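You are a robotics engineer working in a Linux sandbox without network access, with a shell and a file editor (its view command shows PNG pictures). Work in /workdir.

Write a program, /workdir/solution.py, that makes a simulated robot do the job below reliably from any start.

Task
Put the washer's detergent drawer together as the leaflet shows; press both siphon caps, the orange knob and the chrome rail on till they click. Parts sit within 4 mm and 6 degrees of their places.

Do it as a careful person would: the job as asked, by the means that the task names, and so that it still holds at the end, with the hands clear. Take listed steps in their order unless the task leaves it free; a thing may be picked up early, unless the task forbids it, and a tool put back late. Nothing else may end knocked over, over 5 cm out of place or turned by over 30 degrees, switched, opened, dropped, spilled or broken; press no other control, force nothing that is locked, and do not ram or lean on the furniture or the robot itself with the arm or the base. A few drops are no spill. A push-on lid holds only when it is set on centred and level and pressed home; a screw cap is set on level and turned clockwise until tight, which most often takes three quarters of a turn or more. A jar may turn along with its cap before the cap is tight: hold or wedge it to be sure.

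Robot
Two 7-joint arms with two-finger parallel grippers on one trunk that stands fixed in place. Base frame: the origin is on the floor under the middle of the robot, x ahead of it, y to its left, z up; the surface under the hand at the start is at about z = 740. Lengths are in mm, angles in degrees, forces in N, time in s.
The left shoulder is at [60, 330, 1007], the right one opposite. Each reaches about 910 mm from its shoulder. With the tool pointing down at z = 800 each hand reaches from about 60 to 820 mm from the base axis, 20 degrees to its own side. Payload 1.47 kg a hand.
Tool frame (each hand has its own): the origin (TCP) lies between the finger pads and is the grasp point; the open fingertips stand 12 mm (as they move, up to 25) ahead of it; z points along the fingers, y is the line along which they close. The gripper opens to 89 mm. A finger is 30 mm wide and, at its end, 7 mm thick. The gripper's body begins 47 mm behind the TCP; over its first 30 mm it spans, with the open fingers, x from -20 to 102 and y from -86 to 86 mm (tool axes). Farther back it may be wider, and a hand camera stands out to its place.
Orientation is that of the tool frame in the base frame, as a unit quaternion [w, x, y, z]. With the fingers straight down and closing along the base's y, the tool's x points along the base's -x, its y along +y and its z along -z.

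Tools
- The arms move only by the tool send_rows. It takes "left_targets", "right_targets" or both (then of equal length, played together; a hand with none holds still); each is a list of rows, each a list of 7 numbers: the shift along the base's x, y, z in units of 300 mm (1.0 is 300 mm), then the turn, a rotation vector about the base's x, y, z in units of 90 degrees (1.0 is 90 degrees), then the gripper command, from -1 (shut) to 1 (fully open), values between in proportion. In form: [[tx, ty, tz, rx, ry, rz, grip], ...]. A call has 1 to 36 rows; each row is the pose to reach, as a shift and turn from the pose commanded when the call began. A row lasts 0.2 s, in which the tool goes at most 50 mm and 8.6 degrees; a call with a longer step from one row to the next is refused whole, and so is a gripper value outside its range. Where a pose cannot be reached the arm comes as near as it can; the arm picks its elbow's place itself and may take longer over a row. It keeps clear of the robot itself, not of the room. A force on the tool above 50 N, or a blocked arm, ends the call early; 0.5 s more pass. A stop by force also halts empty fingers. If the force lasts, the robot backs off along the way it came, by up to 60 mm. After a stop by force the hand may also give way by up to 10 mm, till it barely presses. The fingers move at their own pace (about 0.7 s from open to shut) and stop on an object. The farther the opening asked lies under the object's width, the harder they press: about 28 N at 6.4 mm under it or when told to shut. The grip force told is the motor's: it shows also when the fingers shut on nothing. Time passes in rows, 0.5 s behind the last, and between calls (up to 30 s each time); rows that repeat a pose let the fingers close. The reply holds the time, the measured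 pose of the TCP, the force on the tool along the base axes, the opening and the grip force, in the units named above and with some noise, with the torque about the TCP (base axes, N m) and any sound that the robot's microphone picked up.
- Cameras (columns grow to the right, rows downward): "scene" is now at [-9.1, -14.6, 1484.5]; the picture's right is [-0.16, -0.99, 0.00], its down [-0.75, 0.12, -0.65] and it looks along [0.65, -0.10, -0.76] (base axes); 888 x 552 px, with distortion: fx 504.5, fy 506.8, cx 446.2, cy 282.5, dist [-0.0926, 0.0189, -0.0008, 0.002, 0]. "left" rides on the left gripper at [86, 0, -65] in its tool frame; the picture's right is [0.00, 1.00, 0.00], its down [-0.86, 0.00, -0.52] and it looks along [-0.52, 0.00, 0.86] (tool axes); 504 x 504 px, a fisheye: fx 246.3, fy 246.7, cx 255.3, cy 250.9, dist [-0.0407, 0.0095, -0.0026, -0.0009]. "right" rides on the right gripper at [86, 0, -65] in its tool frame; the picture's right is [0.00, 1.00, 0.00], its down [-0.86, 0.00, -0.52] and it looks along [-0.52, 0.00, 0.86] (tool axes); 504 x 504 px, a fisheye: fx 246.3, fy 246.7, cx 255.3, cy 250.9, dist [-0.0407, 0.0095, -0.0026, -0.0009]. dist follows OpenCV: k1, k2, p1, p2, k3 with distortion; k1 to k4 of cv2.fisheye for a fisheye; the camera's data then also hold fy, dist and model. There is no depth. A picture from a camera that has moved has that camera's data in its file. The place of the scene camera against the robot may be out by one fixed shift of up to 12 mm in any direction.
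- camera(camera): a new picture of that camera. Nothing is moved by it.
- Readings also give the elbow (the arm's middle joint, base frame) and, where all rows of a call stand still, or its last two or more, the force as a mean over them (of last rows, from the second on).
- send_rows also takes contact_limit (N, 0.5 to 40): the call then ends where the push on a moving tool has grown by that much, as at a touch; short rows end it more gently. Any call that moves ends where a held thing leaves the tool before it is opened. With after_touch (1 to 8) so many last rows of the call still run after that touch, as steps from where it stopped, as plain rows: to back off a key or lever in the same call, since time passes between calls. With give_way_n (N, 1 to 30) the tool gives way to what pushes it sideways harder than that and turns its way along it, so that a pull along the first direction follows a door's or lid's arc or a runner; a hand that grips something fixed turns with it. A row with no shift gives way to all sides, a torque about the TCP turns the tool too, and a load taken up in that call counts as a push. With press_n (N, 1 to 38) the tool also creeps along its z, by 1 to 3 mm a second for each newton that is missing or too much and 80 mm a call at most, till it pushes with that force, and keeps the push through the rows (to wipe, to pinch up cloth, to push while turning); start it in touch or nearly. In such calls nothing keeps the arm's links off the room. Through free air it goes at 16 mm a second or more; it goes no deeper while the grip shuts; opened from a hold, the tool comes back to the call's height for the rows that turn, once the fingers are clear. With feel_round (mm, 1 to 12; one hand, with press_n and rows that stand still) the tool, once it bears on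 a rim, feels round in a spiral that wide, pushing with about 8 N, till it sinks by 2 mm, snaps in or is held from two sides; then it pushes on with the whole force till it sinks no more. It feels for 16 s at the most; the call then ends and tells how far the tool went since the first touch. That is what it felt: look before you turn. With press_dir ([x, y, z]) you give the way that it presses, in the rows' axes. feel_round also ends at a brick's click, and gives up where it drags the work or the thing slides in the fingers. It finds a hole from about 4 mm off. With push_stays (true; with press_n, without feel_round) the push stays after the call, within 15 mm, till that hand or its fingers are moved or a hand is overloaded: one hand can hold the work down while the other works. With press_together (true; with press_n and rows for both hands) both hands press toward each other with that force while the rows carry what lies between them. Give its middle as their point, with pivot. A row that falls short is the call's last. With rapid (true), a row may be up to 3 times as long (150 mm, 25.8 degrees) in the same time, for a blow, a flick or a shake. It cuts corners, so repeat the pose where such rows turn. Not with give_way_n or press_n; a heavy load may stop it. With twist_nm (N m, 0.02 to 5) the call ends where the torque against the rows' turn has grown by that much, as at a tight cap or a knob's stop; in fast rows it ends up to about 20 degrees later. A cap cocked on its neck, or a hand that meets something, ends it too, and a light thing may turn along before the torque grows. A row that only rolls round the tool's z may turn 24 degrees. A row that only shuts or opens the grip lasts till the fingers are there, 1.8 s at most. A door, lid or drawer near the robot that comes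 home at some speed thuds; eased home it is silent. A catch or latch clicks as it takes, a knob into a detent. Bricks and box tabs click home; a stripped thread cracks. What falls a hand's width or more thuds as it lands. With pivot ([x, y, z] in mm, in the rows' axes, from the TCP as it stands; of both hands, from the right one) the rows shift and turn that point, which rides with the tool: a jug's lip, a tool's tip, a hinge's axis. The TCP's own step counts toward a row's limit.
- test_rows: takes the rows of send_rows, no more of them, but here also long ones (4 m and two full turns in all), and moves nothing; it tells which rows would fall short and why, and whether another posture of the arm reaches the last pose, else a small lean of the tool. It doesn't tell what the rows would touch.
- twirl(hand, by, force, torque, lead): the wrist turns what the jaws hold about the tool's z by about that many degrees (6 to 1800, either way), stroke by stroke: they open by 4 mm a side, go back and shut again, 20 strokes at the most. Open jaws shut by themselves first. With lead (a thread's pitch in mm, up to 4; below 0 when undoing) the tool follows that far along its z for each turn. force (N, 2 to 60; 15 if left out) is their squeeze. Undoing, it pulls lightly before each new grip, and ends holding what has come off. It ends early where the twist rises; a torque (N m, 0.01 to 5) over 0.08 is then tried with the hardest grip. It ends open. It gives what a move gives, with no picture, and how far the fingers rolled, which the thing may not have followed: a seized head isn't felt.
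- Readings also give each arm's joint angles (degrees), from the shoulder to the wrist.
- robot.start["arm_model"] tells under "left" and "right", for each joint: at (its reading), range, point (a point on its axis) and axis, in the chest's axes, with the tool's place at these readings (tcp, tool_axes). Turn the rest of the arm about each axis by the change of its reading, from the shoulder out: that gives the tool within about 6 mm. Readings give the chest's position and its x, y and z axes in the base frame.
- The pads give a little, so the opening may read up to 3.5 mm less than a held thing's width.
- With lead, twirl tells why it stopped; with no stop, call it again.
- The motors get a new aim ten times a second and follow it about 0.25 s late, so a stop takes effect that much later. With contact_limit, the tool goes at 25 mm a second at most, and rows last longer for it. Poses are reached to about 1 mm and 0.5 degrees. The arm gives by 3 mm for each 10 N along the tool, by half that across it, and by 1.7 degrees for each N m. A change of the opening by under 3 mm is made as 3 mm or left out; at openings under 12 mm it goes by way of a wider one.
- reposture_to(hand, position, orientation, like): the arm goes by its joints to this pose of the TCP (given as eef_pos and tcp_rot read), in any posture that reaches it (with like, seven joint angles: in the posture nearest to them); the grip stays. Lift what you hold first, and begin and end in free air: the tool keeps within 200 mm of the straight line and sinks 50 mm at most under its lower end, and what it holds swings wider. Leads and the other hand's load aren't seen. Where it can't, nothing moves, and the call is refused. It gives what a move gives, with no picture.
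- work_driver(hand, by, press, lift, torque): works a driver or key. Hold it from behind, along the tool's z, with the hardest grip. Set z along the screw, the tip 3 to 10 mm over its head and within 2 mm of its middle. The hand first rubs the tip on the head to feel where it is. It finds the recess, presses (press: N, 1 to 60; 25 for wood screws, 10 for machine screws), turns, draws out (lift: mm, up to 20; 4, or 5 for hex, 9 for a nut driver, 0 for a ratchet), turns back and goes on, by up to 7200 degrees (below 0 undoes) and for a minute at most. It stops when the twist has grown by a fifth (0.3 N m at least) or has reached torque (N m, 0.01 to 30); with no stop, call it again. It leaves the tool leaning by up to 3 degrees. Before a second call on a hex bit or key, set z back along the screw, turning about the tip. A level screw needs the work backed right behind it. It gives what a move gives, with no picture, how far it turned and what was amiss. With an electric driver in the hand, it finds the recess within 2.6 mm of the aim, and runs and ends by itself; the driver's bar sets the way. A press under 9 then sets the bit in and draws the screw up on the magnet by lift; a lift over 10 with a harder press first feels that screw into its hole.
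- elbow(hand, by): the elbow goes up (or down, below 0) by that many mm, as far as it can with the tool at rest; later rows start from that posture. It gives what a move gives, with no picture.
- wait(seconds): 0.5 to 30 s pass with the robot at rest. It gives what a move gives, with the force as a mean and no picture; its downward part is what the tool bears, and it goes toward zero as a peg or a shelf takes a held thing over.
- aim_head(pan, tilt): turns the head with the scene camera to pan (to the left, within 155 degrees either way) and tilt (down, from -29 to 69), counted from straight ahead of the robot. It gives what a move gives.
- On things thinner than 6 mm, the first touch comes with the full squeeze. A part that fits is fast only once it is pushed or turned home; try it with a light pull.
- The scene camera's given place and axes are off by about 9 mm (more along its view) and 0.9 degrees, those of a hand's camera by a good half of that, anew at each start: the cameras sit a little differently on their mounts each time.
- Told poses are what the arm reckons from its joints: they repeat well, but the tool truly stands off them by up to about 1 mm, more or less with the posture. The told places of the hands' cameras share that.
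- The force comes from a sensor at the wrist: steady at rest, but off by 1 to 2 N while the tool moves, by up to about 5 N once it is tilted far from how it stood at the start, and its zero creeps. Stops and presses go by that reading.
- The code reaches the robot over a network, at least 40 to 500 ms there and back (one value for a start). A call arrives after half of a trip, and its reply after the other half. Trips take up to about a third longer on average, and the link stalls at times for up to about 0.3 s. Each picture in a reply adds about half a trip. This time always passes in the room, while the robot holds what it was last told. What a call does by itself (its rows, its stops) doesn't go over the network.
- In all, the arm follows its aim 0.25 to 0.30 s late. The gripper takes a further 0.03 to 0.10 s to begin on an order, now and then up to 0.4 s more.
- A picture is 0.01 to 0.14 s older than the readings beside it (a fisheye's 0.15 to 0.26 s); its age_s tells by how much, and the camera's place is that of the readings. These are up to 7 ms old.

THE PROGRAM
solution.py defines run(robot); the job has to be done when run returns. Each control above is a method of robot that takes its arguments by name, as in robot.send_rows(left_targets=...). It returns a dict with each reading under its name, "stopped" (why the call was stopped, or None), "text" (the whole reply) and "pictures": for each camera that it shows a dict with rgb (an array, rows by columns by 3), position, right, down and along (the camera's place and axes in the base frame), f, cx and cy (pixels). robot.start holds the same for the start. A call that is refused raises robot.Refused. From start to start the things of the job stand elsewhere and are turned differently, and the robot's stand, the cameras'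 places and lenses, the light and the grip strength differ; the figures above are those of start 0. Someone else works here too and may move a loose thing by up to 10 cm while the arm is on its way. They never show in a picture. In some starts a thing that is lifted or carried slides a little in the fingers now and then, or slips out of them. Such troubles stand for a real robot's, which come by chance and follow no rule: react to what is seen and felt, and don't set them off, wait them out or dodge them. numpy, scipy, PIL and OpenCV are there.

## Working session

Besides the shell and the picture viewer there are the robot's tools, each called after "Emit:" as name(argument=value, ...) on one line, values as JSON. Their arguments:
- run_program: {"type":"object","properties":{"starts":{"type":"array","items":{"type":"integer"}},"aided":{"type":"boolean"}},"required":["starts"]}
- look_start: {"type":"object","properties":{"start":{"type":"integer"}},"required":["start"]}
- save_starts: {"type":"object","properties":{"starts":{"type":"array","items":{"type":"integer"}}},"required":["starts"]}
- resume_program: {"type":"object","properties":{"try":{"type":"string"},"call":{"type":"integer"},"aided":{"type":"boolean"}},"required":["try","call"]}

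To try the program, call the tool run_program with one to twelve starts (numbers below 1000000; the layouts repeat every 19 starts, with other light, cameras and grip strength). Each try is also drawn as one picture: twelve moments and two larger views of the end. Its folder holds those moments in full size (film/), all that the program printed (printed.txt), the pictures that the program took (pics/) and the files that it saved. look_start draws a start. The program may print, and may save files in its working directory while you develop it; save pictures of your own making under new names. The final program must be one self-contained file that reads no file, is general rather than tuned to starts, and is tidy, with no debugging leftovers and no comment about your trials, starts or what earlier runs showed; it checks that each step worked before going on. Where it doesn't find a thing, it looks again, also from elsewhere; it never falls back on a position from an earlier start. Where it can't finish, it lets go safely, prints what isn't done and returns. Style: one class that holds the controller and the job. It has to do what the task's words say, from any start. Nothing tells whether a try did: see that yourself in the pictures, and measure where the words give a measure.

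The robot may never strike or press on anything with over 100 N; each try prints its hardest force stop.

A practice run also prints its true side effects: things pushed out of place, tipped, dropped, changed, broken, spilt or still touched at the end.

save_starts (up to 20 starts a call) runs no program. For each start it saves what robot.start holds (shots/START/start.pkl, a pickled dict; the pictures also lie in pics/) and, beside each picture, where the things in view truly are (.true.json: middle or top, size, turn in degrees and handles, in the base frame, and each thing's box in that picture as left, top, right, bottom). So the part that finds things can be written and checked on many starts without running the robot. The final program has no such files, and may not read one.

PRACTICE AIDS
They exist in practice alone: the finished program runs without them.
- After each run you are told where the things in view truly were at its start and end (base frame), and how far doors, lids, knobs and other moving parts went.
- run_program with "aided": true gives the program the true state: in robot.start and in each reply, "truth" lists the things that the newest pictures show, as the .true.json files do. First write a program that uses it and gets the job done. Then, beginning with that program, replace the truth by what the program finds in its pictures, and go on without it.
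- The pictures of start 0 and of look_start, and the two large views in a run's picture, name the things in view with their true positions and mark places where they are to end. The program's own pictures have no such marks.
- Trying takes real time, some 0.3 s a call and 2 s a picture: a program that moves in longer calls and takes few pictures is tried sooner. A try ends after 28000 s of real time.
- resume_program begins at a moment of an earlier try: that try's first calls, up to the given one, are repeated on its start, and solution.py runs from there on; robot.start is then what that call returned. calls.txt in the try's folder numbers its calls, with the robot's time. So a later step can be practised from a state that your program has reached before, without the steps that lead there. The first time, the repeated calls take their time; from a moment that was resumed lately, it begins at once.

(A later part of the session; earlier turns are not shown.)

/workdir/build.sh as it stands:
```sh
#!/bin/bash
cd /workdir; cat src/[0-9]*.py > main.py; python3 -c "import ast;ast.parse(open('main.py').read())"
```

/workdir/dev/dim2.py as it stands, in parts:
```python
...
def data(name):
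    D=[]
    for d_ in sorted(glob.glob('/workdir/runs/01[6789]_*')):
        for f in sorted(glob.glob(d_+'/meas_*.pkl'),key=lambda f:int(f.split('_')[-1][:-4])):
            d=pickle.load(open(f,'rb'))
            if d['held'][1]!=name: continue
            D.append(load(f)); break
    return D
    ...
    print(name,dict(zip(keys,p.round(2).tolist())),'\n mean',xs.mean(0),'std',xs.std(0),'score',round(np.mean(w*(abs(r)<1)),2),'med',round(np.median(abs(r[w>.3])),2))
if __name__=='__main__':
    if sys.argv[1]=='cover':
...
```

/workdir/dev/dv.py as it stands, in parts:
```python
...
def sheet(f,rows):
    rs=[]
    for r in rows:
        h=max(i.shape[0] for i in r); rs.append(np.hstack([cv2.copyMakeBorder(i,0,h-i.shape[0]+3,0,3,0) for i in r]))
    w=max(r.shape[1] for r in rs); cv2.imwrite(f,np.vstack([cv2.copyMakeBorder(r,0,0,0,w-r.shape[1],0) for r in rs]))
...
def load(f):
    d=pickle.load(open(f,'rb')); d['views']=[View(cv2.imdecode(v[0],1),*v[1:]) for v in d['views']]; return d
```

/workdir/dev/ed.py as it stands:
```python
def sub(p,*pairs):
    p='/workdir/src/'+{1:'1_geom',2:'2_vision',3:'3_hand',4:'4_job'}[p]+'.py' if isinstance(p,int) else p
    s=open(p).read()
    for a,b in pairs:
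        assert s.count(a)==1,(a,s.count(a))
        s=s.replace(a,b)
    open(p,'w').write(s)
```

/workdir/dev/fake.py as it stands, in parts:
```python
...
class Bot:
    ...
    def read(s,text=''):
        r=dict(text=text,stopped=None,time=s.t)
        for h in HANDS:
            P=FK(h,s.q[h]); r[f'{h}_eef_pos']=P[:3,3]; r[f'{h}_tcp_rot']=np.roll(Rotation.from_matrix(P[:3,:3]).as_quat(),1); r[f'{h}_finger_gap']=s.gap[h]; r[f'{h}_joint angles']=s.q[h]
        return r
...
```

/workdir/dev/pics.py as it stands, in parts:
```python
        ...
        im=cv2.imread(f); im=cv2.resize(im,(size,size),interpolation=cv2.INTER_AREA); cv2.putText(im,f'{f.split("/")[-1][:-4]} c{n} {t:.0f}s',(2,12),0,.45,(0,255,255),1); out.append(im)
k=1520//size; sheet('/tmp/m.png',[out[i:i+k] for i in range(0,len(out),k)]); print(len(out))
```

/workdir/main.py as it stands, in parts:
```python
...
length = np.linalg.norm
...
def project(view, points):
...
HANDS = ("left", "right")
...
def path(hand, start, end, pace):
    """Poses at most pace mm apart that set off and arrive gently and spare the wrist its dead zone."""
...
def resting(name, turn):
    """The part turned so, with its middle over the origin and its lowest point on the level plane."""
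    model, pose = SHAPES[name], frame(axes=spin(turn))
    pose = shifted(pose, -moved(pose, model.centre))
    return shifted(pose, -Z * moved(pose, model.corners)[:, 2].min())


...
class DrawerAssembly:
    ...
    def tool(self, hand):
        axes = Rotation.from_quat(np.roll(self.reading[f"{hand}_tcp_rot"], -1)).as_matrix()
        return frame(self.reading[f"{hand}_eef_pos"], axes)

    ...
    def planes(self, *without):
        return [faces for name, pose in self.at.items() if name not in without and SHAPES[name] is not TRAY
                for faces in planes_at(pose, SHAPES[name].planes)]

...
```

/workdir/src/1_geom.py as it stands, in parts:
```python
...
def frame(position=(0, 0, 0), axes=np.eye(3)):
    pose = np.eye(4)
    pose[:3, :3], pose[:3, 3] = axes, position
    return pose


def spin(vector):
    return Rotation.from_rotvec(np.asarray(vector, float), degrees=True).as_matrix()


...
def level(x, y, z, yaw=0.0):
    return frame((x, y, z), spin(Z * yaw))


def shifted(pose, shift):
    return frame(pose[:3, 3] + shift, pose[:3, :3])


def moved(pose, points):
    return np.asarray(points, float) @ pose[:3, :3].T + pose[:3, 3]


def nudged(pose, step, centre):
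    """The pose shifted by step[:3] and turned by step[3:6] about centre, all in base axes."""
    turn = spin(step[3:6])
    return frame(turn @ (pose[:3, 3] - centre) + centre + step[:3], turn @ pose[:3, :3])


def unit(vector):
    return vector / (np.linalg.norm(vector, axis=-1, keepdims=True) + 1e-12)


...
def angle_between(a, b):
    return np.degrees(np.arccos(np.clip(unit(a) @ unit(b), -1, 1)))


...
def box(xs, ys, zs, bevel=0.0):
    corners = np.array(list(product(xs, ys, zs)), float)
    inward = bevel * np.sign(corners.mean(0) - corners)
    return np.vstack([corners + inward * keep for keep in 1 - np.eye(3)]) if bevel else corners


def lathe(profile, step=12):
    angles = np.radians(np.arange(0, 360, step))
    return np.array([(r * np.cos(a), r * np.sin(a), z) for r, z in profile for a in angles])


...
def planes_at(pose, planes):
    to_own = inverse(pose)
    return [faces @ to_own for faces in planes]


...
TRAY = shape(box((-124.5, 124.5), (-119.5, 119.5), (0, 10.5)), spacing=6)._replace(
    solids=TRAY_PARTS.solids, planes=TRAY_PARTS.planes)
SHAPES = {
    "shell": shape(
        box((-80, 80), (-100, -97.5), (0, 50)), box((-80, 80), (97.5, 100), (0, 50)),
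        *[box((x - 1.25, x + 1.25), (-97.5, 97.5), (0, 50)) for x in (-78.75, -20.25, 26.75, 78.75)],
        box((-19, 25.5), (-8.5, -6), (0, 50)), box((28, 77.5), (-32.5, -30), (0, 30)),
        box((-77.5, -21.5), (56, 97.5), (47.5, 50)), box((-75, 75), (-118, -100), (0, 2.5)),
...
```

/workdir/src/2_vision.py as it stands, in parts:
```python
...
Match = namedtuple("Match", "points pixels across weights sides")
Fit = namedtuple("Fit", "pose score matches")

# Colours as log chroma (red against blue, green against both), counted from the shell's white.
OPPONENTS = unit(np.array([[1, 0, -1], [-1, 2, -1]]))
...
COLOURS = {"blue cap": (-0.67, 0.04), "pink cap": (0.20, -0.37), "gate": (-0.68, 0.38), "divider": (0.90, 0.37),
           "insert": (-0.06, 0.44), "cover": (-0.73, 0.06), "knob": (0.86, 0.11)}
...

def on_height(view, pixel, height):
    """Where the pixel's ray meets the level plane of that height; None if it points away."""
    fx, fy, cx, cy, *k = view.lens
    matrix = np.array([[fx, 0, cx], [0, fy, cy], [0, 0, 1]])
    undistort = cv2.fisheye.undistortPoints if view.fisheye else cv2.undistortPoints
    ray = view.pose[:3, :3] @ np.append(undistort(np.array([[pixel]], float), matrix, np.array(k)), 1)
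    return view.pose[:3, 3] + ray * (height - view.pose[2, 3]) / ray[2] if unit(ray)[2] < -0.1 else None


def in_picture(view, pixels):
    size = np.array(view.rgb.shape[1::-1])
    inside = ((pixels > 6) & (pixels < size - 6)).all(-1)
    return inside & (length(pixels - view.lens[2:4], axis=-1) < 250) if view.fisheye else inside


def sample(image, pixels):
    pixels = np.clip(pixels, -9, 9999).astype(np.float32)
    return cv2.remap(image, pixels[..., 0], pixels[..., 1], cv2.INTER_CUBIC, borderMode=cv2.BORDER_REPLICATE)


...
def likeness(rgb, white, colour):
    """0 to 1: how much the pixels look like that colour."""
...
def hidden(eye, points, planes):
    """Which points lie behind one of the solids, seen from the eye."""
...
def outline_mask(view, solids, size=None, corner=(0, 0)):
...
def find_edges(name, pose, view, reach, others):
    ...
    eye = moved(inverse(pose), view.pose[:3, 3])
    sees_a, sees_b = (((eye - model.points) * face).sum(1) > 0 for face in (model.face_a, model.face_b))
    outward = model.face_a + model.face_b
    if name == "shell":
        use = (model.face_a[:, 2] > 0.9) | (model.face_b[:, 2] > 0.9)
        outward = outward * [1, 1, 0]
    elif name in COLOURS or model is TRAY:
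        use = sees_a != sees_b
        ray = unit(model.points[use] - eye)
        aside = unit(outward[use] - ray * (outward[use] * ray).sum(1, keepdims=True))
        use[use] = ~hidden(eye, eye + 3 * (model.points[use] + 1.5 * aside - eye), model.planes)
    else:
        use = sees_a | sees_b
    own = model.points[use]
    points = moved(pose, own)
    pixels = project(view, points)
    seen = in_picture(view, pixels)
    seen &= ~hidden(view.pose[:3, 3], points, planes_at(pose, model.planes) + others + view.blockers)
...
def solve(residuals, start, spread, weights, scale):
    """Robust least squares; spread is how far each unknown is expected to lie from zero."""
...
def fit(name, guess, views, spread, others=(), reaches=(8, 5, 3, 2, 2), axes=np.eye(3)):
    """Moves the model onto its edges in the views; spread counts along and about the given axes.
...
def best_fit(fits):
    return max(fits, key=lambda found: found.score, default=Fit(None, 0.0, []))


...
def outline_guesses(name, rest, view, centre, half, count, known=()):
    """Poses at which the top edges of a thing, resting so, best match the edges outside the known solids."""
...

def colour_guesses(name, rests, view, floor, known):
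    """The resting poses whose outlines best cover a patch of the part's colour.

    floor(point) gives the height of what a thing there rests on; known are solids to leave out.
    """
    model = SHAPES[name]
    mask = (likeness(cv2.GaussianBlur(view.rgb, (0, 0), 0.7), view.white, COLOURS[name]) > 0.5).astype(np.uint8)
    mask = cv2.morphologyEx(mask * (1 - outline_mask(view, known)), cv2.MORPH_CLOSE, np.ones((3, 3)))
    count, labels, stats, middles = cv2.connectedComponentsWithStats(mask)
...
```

```bash
cd /workdir && grep -h SKIP runs/019_*/log.txt; cat > dev/dsheet.py <<'E'
from dv import *
def drops(pat='*'): return sorted(glob.glob(f'/workdir/runs/0*/drop_{pat}.pkl'),key=lambda f:(f.split('drop_')[1].split('_')[-1],f))
def crop(v,c,half,size):
    p=project(v,c); r=half*v.lens[0]/length(c-v.pose[:3,3]); M=np.array([[2*r/size,0,p[0]-r],[0,2*r/size,p[1]-r]])
    return cv2.warpAffine(v.rgb[...,::-1].copy(),M,(size,size),flags=cv2.INTER_CUBIC|cv2.WARP_INVERSE_MAP)
if __name__=='__main__':
    out=[]
    for f in drops():
        d=load(f); t=d['truth']
        if not t or not d['views']: print('no',f); continue
        c=np.array(t['centre']); im=crop(d['views'][1 if len(d['views'])>1 else 0],c,115 if d['name']=='panel' else 75,168)
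        cv2.putText(im,f"{f.split('start')[1].split('/')[0]} {d['name'][:5]} t{t['tilt']} f{d['frac']:.1f}",(2,12),0,.45,(0,255,255),1); out.append(im)
    sheet('/tmp/m.png',[out[i:i+9] for i in range(0,len(out),9)])
E
python3 dev/dsheet.py; grep -h DROP runs/019_start95/log.txt | head -3
```

```text
SKIP rail the rail is not to be seen
SKIP gate the right hand does not reach that far
SKIP rail there is no room to take the rail
SKIP blue cap the fingers met something on the way to the blue cap
SKIP rail there is no room to take the rail
no /workdir/runs/019_start99/drop_pink_cap.pkl
no /workdir/runs/019_start99/drop_gate.pkl
no /workdir/runs/019_start99/drop_panel.pkl
DROP panel 15 23 [ 466.9 -170.8  836.8] {'name': 'drawer front panel', 'centre': [483.0, -249.0, 757.0], 'size': [190.0, 21.0, 77.0], 'yaw': -71.0, 'tilt': 95, 'foot_top_z': [739.0, 774.0]}
DROP rail 14 20 [ 431.5 -153.8  836.5] {'name': 'chrome grip rail', 'centre': [479.0, -152.0, 762.0], 'size': [110.0, 22.0, 15.0], 'yaw': -29.0, 'tilt': 18, 'foot_top_z': [740.0, 784.0]}
DROP insert 6 16 [ 524.2 -157.6  835.7] {'name': 'prewash insert', 'centre': [684.0, -57.0, 770.0], 'size': [46.0, 60.0, 58.0], 'yaw': 26.0, 'tilt': 90, 'foot_top_z': [740.0, 800.0]}
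```

View /tmp/m.png

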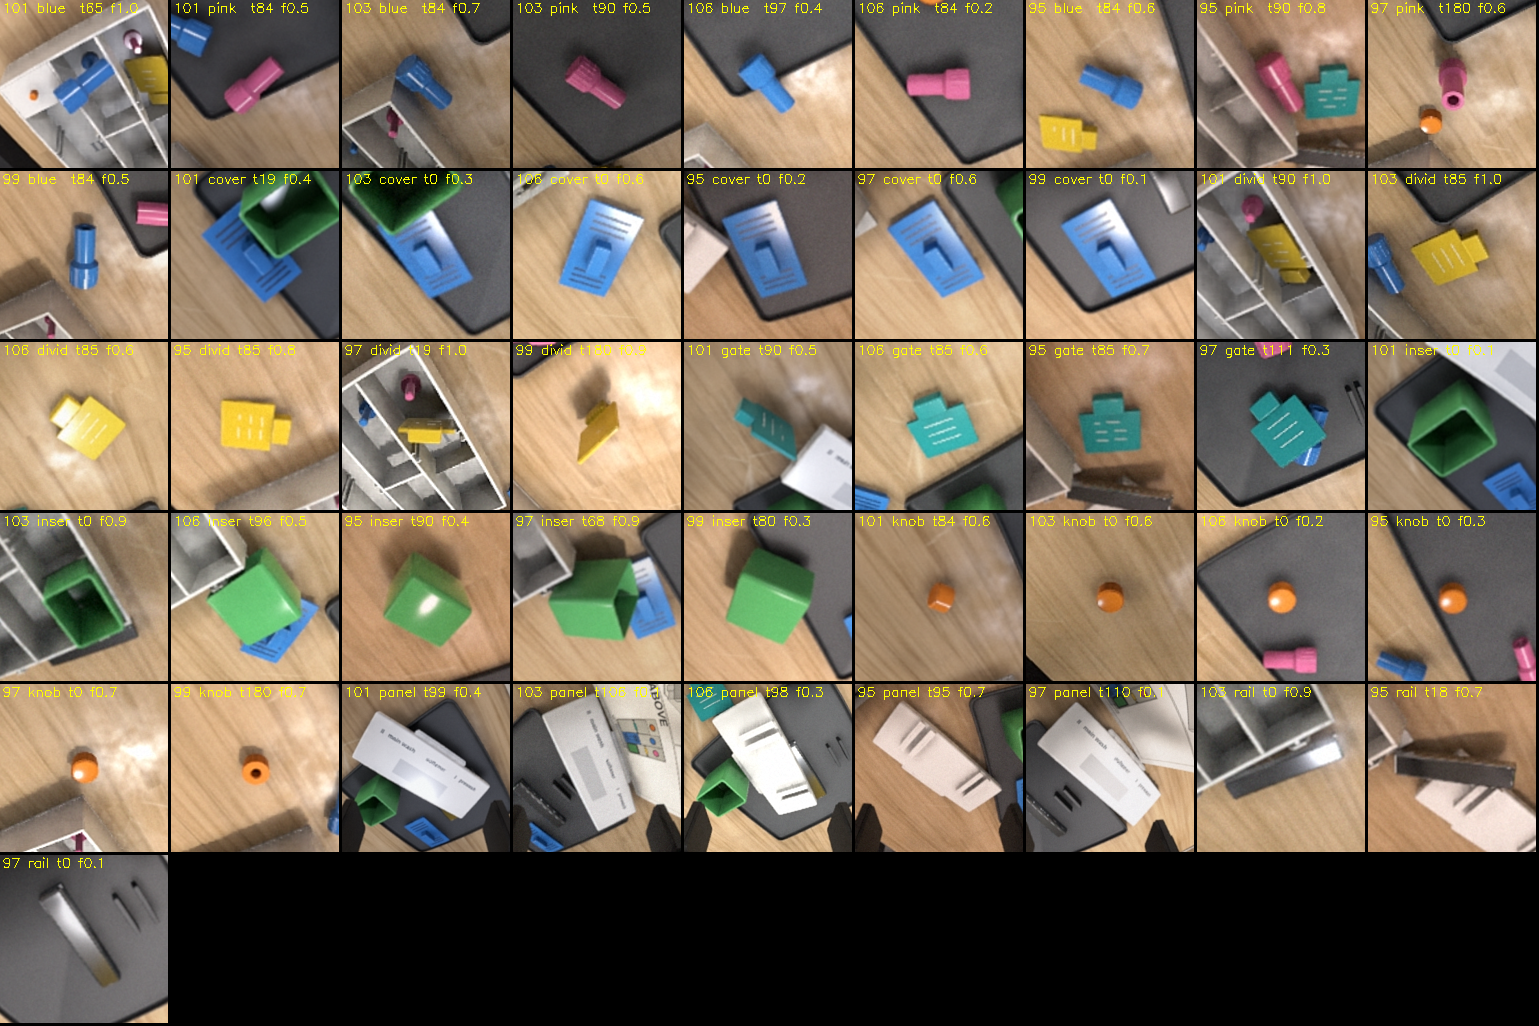

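```bash
cd /workdir
grep -v -E "locate|large|cal " runs/019_start99/log.txt | cut -c1-330 | tail -22
```

```text
DROP blue cap 12 23 [475.9 120.  827.3] {'name': 'blue siphon cap', 'centre': [489.0, 113.0, 752.0], 'size': [26.0, 26.0, 54.0], 'yaw': -3.0, 'tilt': 84, 'foot_top_z': [734.0, 770.0]}
  88 close divider left [707.9 267.3 813.6 -87.4   0.    0. ] 12 12.0
  [91 t=218.4] heard: thud
DROP divider 20 22 [418.3  11.3 836.6] {'name': 'drawer divider', 'centre': [583.0, 8.0, 771.0], 'size': [48.0, 12.0, 62.0], 'yaw': -161.0, 'tilt': 180, 'foot_top_z': [740.0, 802.0]}
  127 close cover right [ 601.2 -376.   782.9   -1.5   -0.    -0. ] 30 30.0
  [131 t=301.0] heard: thud
DROP cover 2 22 [ 564.2 -324.7  836.7] {'name': 'softener cover', 'centre': [598.0, -376.0, 756.0], 'size': [49.0, 92.0, 25.0], 'yaw': -1.0, 'tilt': 0, 'foot_top_z': [744.0, 769.0]}
  155 close knob left [597.  274.7 773.4  -3.9   0.   -0. ] 24 24.0
DROP knob 13 20 [379.9 121.8 836. ] {'name': 'release knob', 'centre': [433.0, 194.0, 748.0], 'size': [24.0, 24.0, 16.0], 'yaw': 87.0, 'tilt': 180, 'foot_top_z': [740.0, 756.0]}
  [172 t=384.0] left hand out of reach, approached as far as the arm can: row 8 (row 8: joint 4 at its end (1 is at the shoulder); short by 1.0 mm and 7.0 degrees)[62.9, -53.5, -32.6, 181.2, -87.5, 46.2, 100.8]
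  181 close insert right [ 603.8 -240.9  810.   -91.6    0.    -0. ] 60 60.0
  [186 t=414.3] heard: thud
DROP insert 5 15 [ 517.8 -160.2  836.2] {'name': 'prewash insert', 'centre': [526.0, -254.0, 773.0], 'size': [46.0, 60.0, 58.0], 'yaw': -1.0, 'tilt': 80, 'foot_top_z': [739.0, 806.0]}
  209 close pink cap left [585.1 105.1 778.6 -29.6  -0.  -12. ] 26 25.6
DROP pink cap 6 11 [420.9  90.6 848.1] None
SKIP rail there is no room to take the rail
  [250 t=550.3] left hand out of reach, approached as far as the arm can: row 4 (row 4: the arm would meet the robot's body; short by 16.0 mm and 0.0 degrees)[21.4, -52.7, 21.4, 181.1, -93.5, 20.4, 126.9]
  265 close panel right [ 731.8 -314.1  824.   -91.6    0.1    0. ] 13.5 13.7
  [268 t=593.6] heard: thud
DROP panel 16 23 [ 437.  -154.6  836.5] None
  293 close gate left [709.8 148.1 813.7 -88.5   0.3  -0. ] 12 12.0
DROP gate 12 24 [478.   58.9 836.3] None
```

```bash
cd /workdir && cp -r src /workdir/dev/src_ctx7a && python3 - <<'E'
import re
s=open('src/2_vision.py').read()
i=s.index('def colour_guesses')
s=s[:i]+'''def colour_patches(name, view, height, known):
    """The patches of the part's colour and size outside the known solids, for a part at about that height."""
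    mask = (likeness(cv2.GaussianBlur(view.rgb, (0, 0), 0.7), view.white, COLOURS[name]) > 0.5).astype(np.uint8)
    mask = cv2.morphologyEx(mask * (1 - outline_mask(view, known)), cv2.MORPH_CLOSE, np.ones((3, 3)))
    count, labels, stats, middles = cv2.connectedComponentsWithStats(mask)
    for label in range(1, count):
        x, y, w, h, area = stats[label]
        spot = on_height(view, middles[label], height) if area > 25 else None
        if spot is not None:
            size = np.hypot(w, h) * length(spot - view.pose[:3, 3]) / view.lens[0]
            if 0.45 < size / np.ptp(SHAPES[name].corners, axis=0).max() < 2.2:
                pad = max(w, h) // 2
                yield Patch(view, np.pad(labels[y:y + h, x:x + w] == label, pad), np.array([x - pad, y - pad]),
                            middles[label], spot)


def cover_patches(name, pose, patches, place):
    """Shifts the model till its outlines are centred on the patches; returns their overlap and the pose.

    place(pixels) gives the point at which the model's middle is seen at these pixels.
    """
    model, aims = SHAPES[name], np.array([patch.middle for patch in patches])
    for _ in range(2):
        pose = shifted(pose, place(aims) - moved(pose, model.centre))
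        solids, overlaps = [moved(pose, solid) for solid in model.solids], []
        for aim, patch in zip(aims, patches):
            drawn = outline_mask(patch.view, solids, patch.mask.shape, patch.corner)
            moments = cv2.moments(drawn)
            aim += patch.middle - patch.corner - np.divide([moments["m10"], moments["m01"]], moments["m00"] + 1e-9)
            overlaps.append((drawn & patch.mask).sum() / (drawn | patch.mask).sum())
    return np.mean(overlaps), pose


def best_covers(tried, count):
    return [pose for overlap, pose in sorted(tried, key=lambda cover: -cover[0])[:count] if overlap > 0.4]


def resting_guesses(name, rest, patch, floor):
    """The poses, resting so at that height, whose outlines best cover the patch."""
    height = floor + moved(rest, SHAPES[name].centre)[2]

    def place(pixels):
        spot = on_height(patch.view, pixels[0], height)
        return patch.spot if spot is None else spot

    return [cover_patches(name, level(0, 0, 0, yaw) @ rest, [patch], place) for yaw in range(0, 360, 15)]


def tumbled_guesses(name, patches):
    """The poses, turned in any way, whose outlines best cover the patches of one part in several views."""
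    def place(pixels):
        across = [np.eye(3) - np.outer(*[ray(patch.view, pixel)] * 2) for patch, pixel in zip(patches, pixels)]
        return np.linalg.solve(sum(across), sum(a @ patch.view.pose[:3, 3] for a, patch in zip(across, patches)))

    twists = (0,) if name in ROUND else range(0, 180, 30)
    turns = [spin(Z * yaw) @ spin(Y * tilt) @ spin(Z * twist) for yaw in range(0, 360, 20)
             for tilt in range(0, 181, 30) for twist in (twists if tilt % 180 else (0,))]
    return best_covers([cover_patches(name, frame(axes=turn), patches, place) for turn in turns], 10)


def look_alikes(name, pose):
    """The pose, and those that have nearly the same outline but the part's openings elsewhere."""
    turns = {"insert": (X * 90, X * 180, X * 270), "knob": (X * 180,), "panel": (Z * 180,)}.get(name, ())
    middle = SHAPES[name].solids[0].mean(0)
    return [pose] + [pose @ nudged(np.eye(4), np.r_[0, 0, 0, turn], middle) for turn in turns]


def openings_show(name, pose, views, others):
    """1 if the part's openings show where the pose has them, -1 if a plain face does, 0 if they are out of sight."""
    if name not in OPENINGS:
        return 0.0
    points, normal = moved(pose, OPENINGS[name][0]), pose[:3, :3] @ OPENINGS[name][1]
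    votes = []
    for view in views:
        eye, pixels = view.pose[:3, 3], project(view, points)
        seen = in_picture(view, pixels) & ~hidden(eye, points, others + view.blockers)
        if unit(eye - points.mean(0)) @ normal > 0.25 and seen.mean() > 0.4:
            dark, light = np.percentile(sample(view.rgb, pixels[None, seen])[0].mean(1), (10, 70))
            votes.append(np.log((light + 10) / (dark + 10)))
    return votes
'''
s=s.replace('''Fit = namedtuple("Fit", "pose score matches")
''','''Fit = namedtuple("Fit", "pose score matches")
Patch = namedtuple("Patch", "view mask corner middle spot")
''')
a=s.index('def on_height'); b=s.index('def in_picture')
s=s[:a]+'''def ray(view, pixel):
    fx, fy, cx, cy, *k = view.lens
    matrix = np.array([[fx, 0, cx], [0, fy, cy], [0, 0, 1]])
    undistort = cv2.fisheye.undistortPoints if view.fisheye else cv2.undistortPoints
    return view.pose[:3, :3] @ unit(np.append(undistort(np.array([[pixel]], float), matrix, np.array(k)), 1))


def on_height(view, pixel, height):
    """Where the pixel's ray meets the level plane of that height; None if it points away."""
    toward = ray(view, pixel)
    return view.pose[:3, 3] + toward * (height - view.pose[2, 3]) / toward[2] if toward[2] < -0.1 else None


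'''+s[b:]
s=s.replace('''        ray = unit(model.points[use] - eye)
        aside = unit(outward[use] - ray * (outward[use] * ray).sum(1, keepdims=True))''','''        sight = unit(model.points[use] - eye)
        aside = unit(outward[use] - sight * (outward[use] * sight).sum(1, keepdims=True))''')
open('src/2_vision.py','w').write(s)
s=open('src/1_geom.py').read().rstrip('\n')+'''
ROUND = ("blue cap", "pink cap", "knob")
# Points on the face that has a part's openings, and the way that face looks.
OPENINGS = {"insert": (box(range(-18, 19, 3), range(-24, 25, 3), (58,)), Z),
            "knob": (lathe([(radius, 0) for radius in (1, 3, 5, 7)], step=30), -Z),
            "panel": (box([*range(-59, -40), *range(41, 60)], (14.5,), range(6, 41, 6)), Y)}


'''
open('src/1_geom.py','w').write(s)
E
./build.sh; cat > dev/tumble.py <<'E'
from dsheet import *
import time
def est(d,verbose=False):
    name,views=d['name'],d['views']; c=np.array(d['truth']['centre']); at={n:p for n,p in d['at'].items()}
    others=[fc for n,p in at.items() if n=='shell' for fc in planes_at(p,SHAPES[n].planes)]
    spot=c+[8,-8,0]; spot[2]=d['table']+15
    if name in COLOURS:
        patches=[p for v in views for p in sorted(colour_patches(name,v,spot[2],[]),key=lambda p:length(p.spot-spot))[:1] if length(p.spot-spot)<70]
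        if len(patches)<2: return None
        G=tumbled_guesses(name,patches)
    else:
        known=others+([faces for side in HANDS for faces in planes_at(at[f"{side} tray"], TRAY.planes[1:])] if name=='rail' else [])
        G=[p for turn in ((X*0,X*90,X*-90) if name=='panel' else (X*0,)) for p in outline_guesses(name,shifted(resting(name,turn),Z*(d['table']+3)),views[0],spot[:2],(70,70),3,known)]
    sp=(8,8,8,10,10,10)
    b=best_fit(fit(name,g,views,sp,others,reaches=(8,5,3,2,2) if name in COLOURS else (16,12,8,5,3,2,2)) for g in G)
    if b.pose is None: return None
    L=[fit(name,p,views,sp,others) for p in look_alikes(name,b.pose)]
    return L,others
if __name__=='__main__':
    out=[]
    for f in drops(sys.argv[1] if len(sys.argv)>1 else '*'):
        d=load(f); t=d['truth']
        if not t or not d['views']: continue
        t0=time.time(); r=est(d); name=d['name']; tag=f"{f.split('start')[1].split('/')[0]} {name} t{t['tilt']} n{len(d['views'])}"
        if r is None: print(tag,'NONE'); continue
        L,others=r
        print(tag,f'{time.time()-t0:.1f}s',*[f"| {l.score:.2f} d{length(moved(l.pose,SHAPES[name].centre)-t['centre']):.0f} t{angle_between(l.pose[:3,2],Z):.0f} {np.round(openings_show(name,l.pose,d['views'],others),2) if name in OPENINGS else ''}" for l in L])
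E
(python3 dev/tumble.py '[bcpd]*' > /tmp/a.txt & python3 dev/tumble.py '[gikr]*' > /tmp/b.txt; wait); cat /tmp/a.txt /tmp/b.txt
```

```text
101 blue cap t65 n4 1.0s | 0.92 d1 t65 
101 pink cap t84 n4 1.0s | 0.91 d1 t85 
103 blue cap t84 n4 1.0s | 0.89 d0 t83 
103 pink cap t90 n4 1.0s | 0.96 d0 t90 
106 blue cap t97 n4 1.1s | 0.95 d1 t97 
106 pink cap t84 n4 1.1s | 0.83 d0 t83 
95 blue cap t84 n4 1.0s | 0.90 d1 t83 
95 pink cap t90 n4 1.0s | 0.71 d1 t90 
97 pink cap t180 n4 1.0s | 0.93 d1 t180 
99 blue cap t84 n4 1.0s | 0.95 d1 t83 
101 cover t19 n4 2.1s | 0.72 d1 t15 
103 cover t0 n4 2.1s | 0.65 d3 t5 
106 cover t0 n4 2.1s | 0.93 d1 t1 
95 cover t0 n4 2.1s | 0.88 d2 t1 
97 cover t0 n4 2.1s | 0.98 d1 t0 
99 cover t0 n4 2.2s | 0.73 d3 t0 
101 divider t90 n4 1.7s | 0.73 d1 t90 
103 divider t85 n4 1.7s | 0.90 d1 t84 
106 divider t85 n4 1.6s | 0.85 d1 t84 
95 divider t85 n3 1.2s | 0.94 d1 t84 
97 divider t19 n4 1.6s | 0.60 d3 t19 
99 divider t180 n4 1.6s | 0.79 d1 t180 
101 panel t99 n4 3.4s | 0.77 d7 t81 [] | 0.57 d11 t81 [0.31 0.07 0.31 1.11]
103 panel t106 n4 3.2s | 0.68 d7 t76 [] | 0.50 d11 t76 [0.25 0.31 0.25 0.45]
106 panel t98 n4 3.3s | 0.82 d8 t97 [] | 0.81 d2 t97 [0.44 0.71 1.22 0.62]
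95 panel t95 n4 3.2s | 0.81 d8 t93 [] | 0.79 d1 t94 [0.65 0.78 1.16 0.6 ]
97 panel t110 n4 3.3s | 0.65 d9 t71 [] | 0.48 d12 t71 [0.24 0.21 0.44 0.52]
101 gate t90 n4 1.7s | 0.77 d1 t90 
106 gate t85 n4 1.7s | 0.87 d1 t84 
95 gate t85 n4 1.7s | 0.87 d1 t84 
97 gate t111 n4 1.8s | 0.88 d2 t111 
101 insert t0 n4 1.9s | 0.78 d1 t0 [0.86 1.06 0.55 0.84] | 0.65 d3 t89 [] | 0.74 d2 t179 [] | 0.61 d3 t91 [0.39]
103 insert t0 n4 1.8s | 0.87 d2 t6 [0.97 0.9  0.53 0.86] | 0.66 d4 t91 [0.34] | 0.78 d3 t174 [] | 0.65 d3 t90 [0.39]
106 insert t96 n4 1.9s | 0.64 d2 t96 [] | 0.52 d2 t87 [0.09] | 0.17 d14 t91 [0.35] | 0.54 d2 t91 [0.1]
95 insert t90 n4 1.8s | 0.59 d1 t178 [] | 0.56 d1 t91 [0.85] | 0.54 d2 t2 [0.08 0.08 0.25 0.04] | 0.54 d0 t90 []
97 insert t68 n4 1.9s | 0.74 d0 t110 [] | 0.67 d1 t160 [] | 0.30 d2 t68 [0.82 0.85 1.32] | 0.65 d1 t21 [0.23 0.06 0.33 0.08]
99 insert t80 n4 1.8s | 0.72 d2 t100 [] | 0.68 d2 t102 [] | 0.28 d7 t80 [0.91] | 0.64 d3 t74 [0.25 0.12]
101 knob t84 n3 0.7s | 0.95 d1 t83 [0.2] | 0.93 d2 t97 [0.06]
103 knob t0 n3 0.6s | 0.95 d0 t0 [] | 0.96 d2 t179 [0.06 0.04 0.04]
106 knob t0 n4 0.8s | 0.97 d1 t0 [] | 0.96 d2 t179 [0.02 0.12 0.03 0.04]
95 knob t0 n4 0.8s | 0.85 d1 t177 [0.03 0.16 0.02 0.02] | 0.86 d2 t3 []
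97 knob t0 n4 0.9s | 0.94 d1 t2 [] | 0.93 d2 t179 [0.04 0.14 0.04 0.02]
99 knob t180 n3 0.7s | 0.99 d1 t178 [0.88 1.34 0.74] | 0.99 d2 t1 []
103 rail t0 n4 1.1s | 0.68 d2 t1 
95 rail t18 n4 1.0s | 0.60 d1 t14 
97 rail t0 n4 1.0s | 0.64 d2 t15 
```

```bash
cd /workdir && python3 - <<'E'
import sys; sys.path.insert(0,'dev')
from ed import sub
sub(2,('''    turns = {"insert": (X * 90, X * 180, X * 270), "knob": (X * 180,), "panel": (Z * 180,)}.get(name, ())
    middle = SHAPES[name].solids[0].mean(0)
    return [pose] + [pose @ nudged(np.eye(4), np.r_[0, 0, 0, turn], middle) for turn in turns]''',
'''    turns = {"insert": (X * 90, X * 180, X * 270), "knob": (X * 180,), "panel": (Z * 180, X * 180, Y * 180)}
    body = SHAPES[name].solids[0]
    return [pose] + [pose @ nudged(np.eye(4), np.r_[0, 0, 0, turn], (body.min(0) + body.max(0)) / 2)
                     for turn in turns.get(name, ())]'''))
E
./build.sh; (python3 dev/tumble.py 'pa*' > /tmp/a.txt & python3 dev/tumble.py 'i*' > /tmp/b.txt; wait); cat /tmp/a.txt /tmp/b.txt
cat > /tmp/t.py <<'E'
import sys; sys.path.insert(0,'/workdir/dev')
from dim2 import *
for d in data('panel'):
    hand,name,held,w=d['held']; tool=d['tool']; planes=[fc for n,p in d['at'].items() if 'tray' not in n for fc in planes_at(p,SHAPES[n].planes)]
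    L=[fit(name,p,d['views'],(4,1,4,.04,3,.04),planes,axes=tool[:3,:3]) for p in look_alikes(name,tool@held)[:2]]
    print(hand,*[f"{l.score:.2f} {np.round(openings_show(name,l.pose,d['views'],planes),2)}" for l in L],end='; ')
E
python3 /tmp/t.py
```

```text
101 panel t99 n4 3.9s | 0.77 d7 t81 [] | 0.57 d11 t81 [0.31 0.07 0.31 1.11] | 0.64 d8 t99 [0.19 0.06 0.16 0.02] | 0.82 d1 t99 []
103 panel t106 n4 3.9s | 0.68 d7 t76 [] | 0.50 d11 t76 [0.25 0.31 0.25 0.45] | 0.58 d8 t105 [0.24 0.07 0.19 0.02] | 0.74 d0 t104 []
106 panel t98 n4 3.7s | 0.82 d8 t97 [] | 0.81 d2 t97 [0.44 0.71 1.22 0.62] | 0.62 d9 t83 [0.31 0.34 0.38 0.45] | 0.74 d12 t83 []
95 panel t95 n4 3.7s | 0.81 d8 t93 [] | 0.79 d1 t94 [0.65 0.78 1.16 0.6 ] | 0.59 d8 t86 [0.39 0.32 0.55 0.47] | 0.70 d11 t86 []
97 panel t110 n4 3.5s | 0.65 d9 t71 [] | 0.48 d12 t71 [0.24 0.21 0.44 0.52] | 0.57 d7 t109 [0.35 0.15 0.23 0.02] | 0.75 d2 t108 []
101 insert t0 n4 1.9s | 0.78 d1 t0 [0.86 1.06 0.55 0.84] | 0.65 d3 t89 [] | 0.74 d2 t179 [] | 0.61 d3 t91 [0.39]
103 insert t0 n4 1.8s | 0.87 d2 t6 [0.97 0.9  0.53 0.86] | 0.66 d4 t91 [0.35] | 0.78 d3 t174 [] | 0.65 d3 t90 [0.39]
106 insert t96 n4 2.2s | 0.64 d2 t96 [] | 0.56 d2 t92 [] | 0.61 d2 t84 [0.21] | 0.53 d2 t92 [0.1]
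95 insert t90 n4 2.0s | 0.59 d1 t178 [] | 0.56 d1 t91 [0.86] | 0.54 d2 t2 [0.07 0.08 0.25 0.04] | 0.54 d0 t90 []
97 insert t68 n4 2.3s | 0.74 d0 t110 [] | 0.66 d1 t160 [] | 0.74 d1 t69 [0.88 0.82 1.44] | 0.65 d1 t21 [0.24 0.06 0.33 0.09]
99 insert t80 n4 1.9s | 0.72 d2 t100 [] | 0.67 d2 t102 [] | 0.71 d2 t80 [1.38] | 0.64 d2 t79 [0.11]
right 0.81 [1.01] 0.73 []; right 0.84 [1.25] 0.77 []; right 0.83 [1.02] 0.74 []; right 0.83 [0.84] 0.73 []; right 0.78 [1.] 0.75 []; right 0.79 [0.85] 0.73 []; right 0.71 [0.89] 0.67 []; right 0.84 [0.98] 0.70 []; right 0.76 [0.93] 0.71 []; right 0.79 [1.05] 0.71 []; right 0.79 [1.01] 0.75 []; right 0.81 [0.98] 0.74 []; right 0.75 [0.88] 0.69 []; right 0.78 [0.88] 0.76 []; right 0.82 [1.03] 0.78 []; right 0.79 [1.23] 0.71 []; right 0.76 [0.88] 0.67 []; right 0.81 [1.11] 0.75 []; 
```

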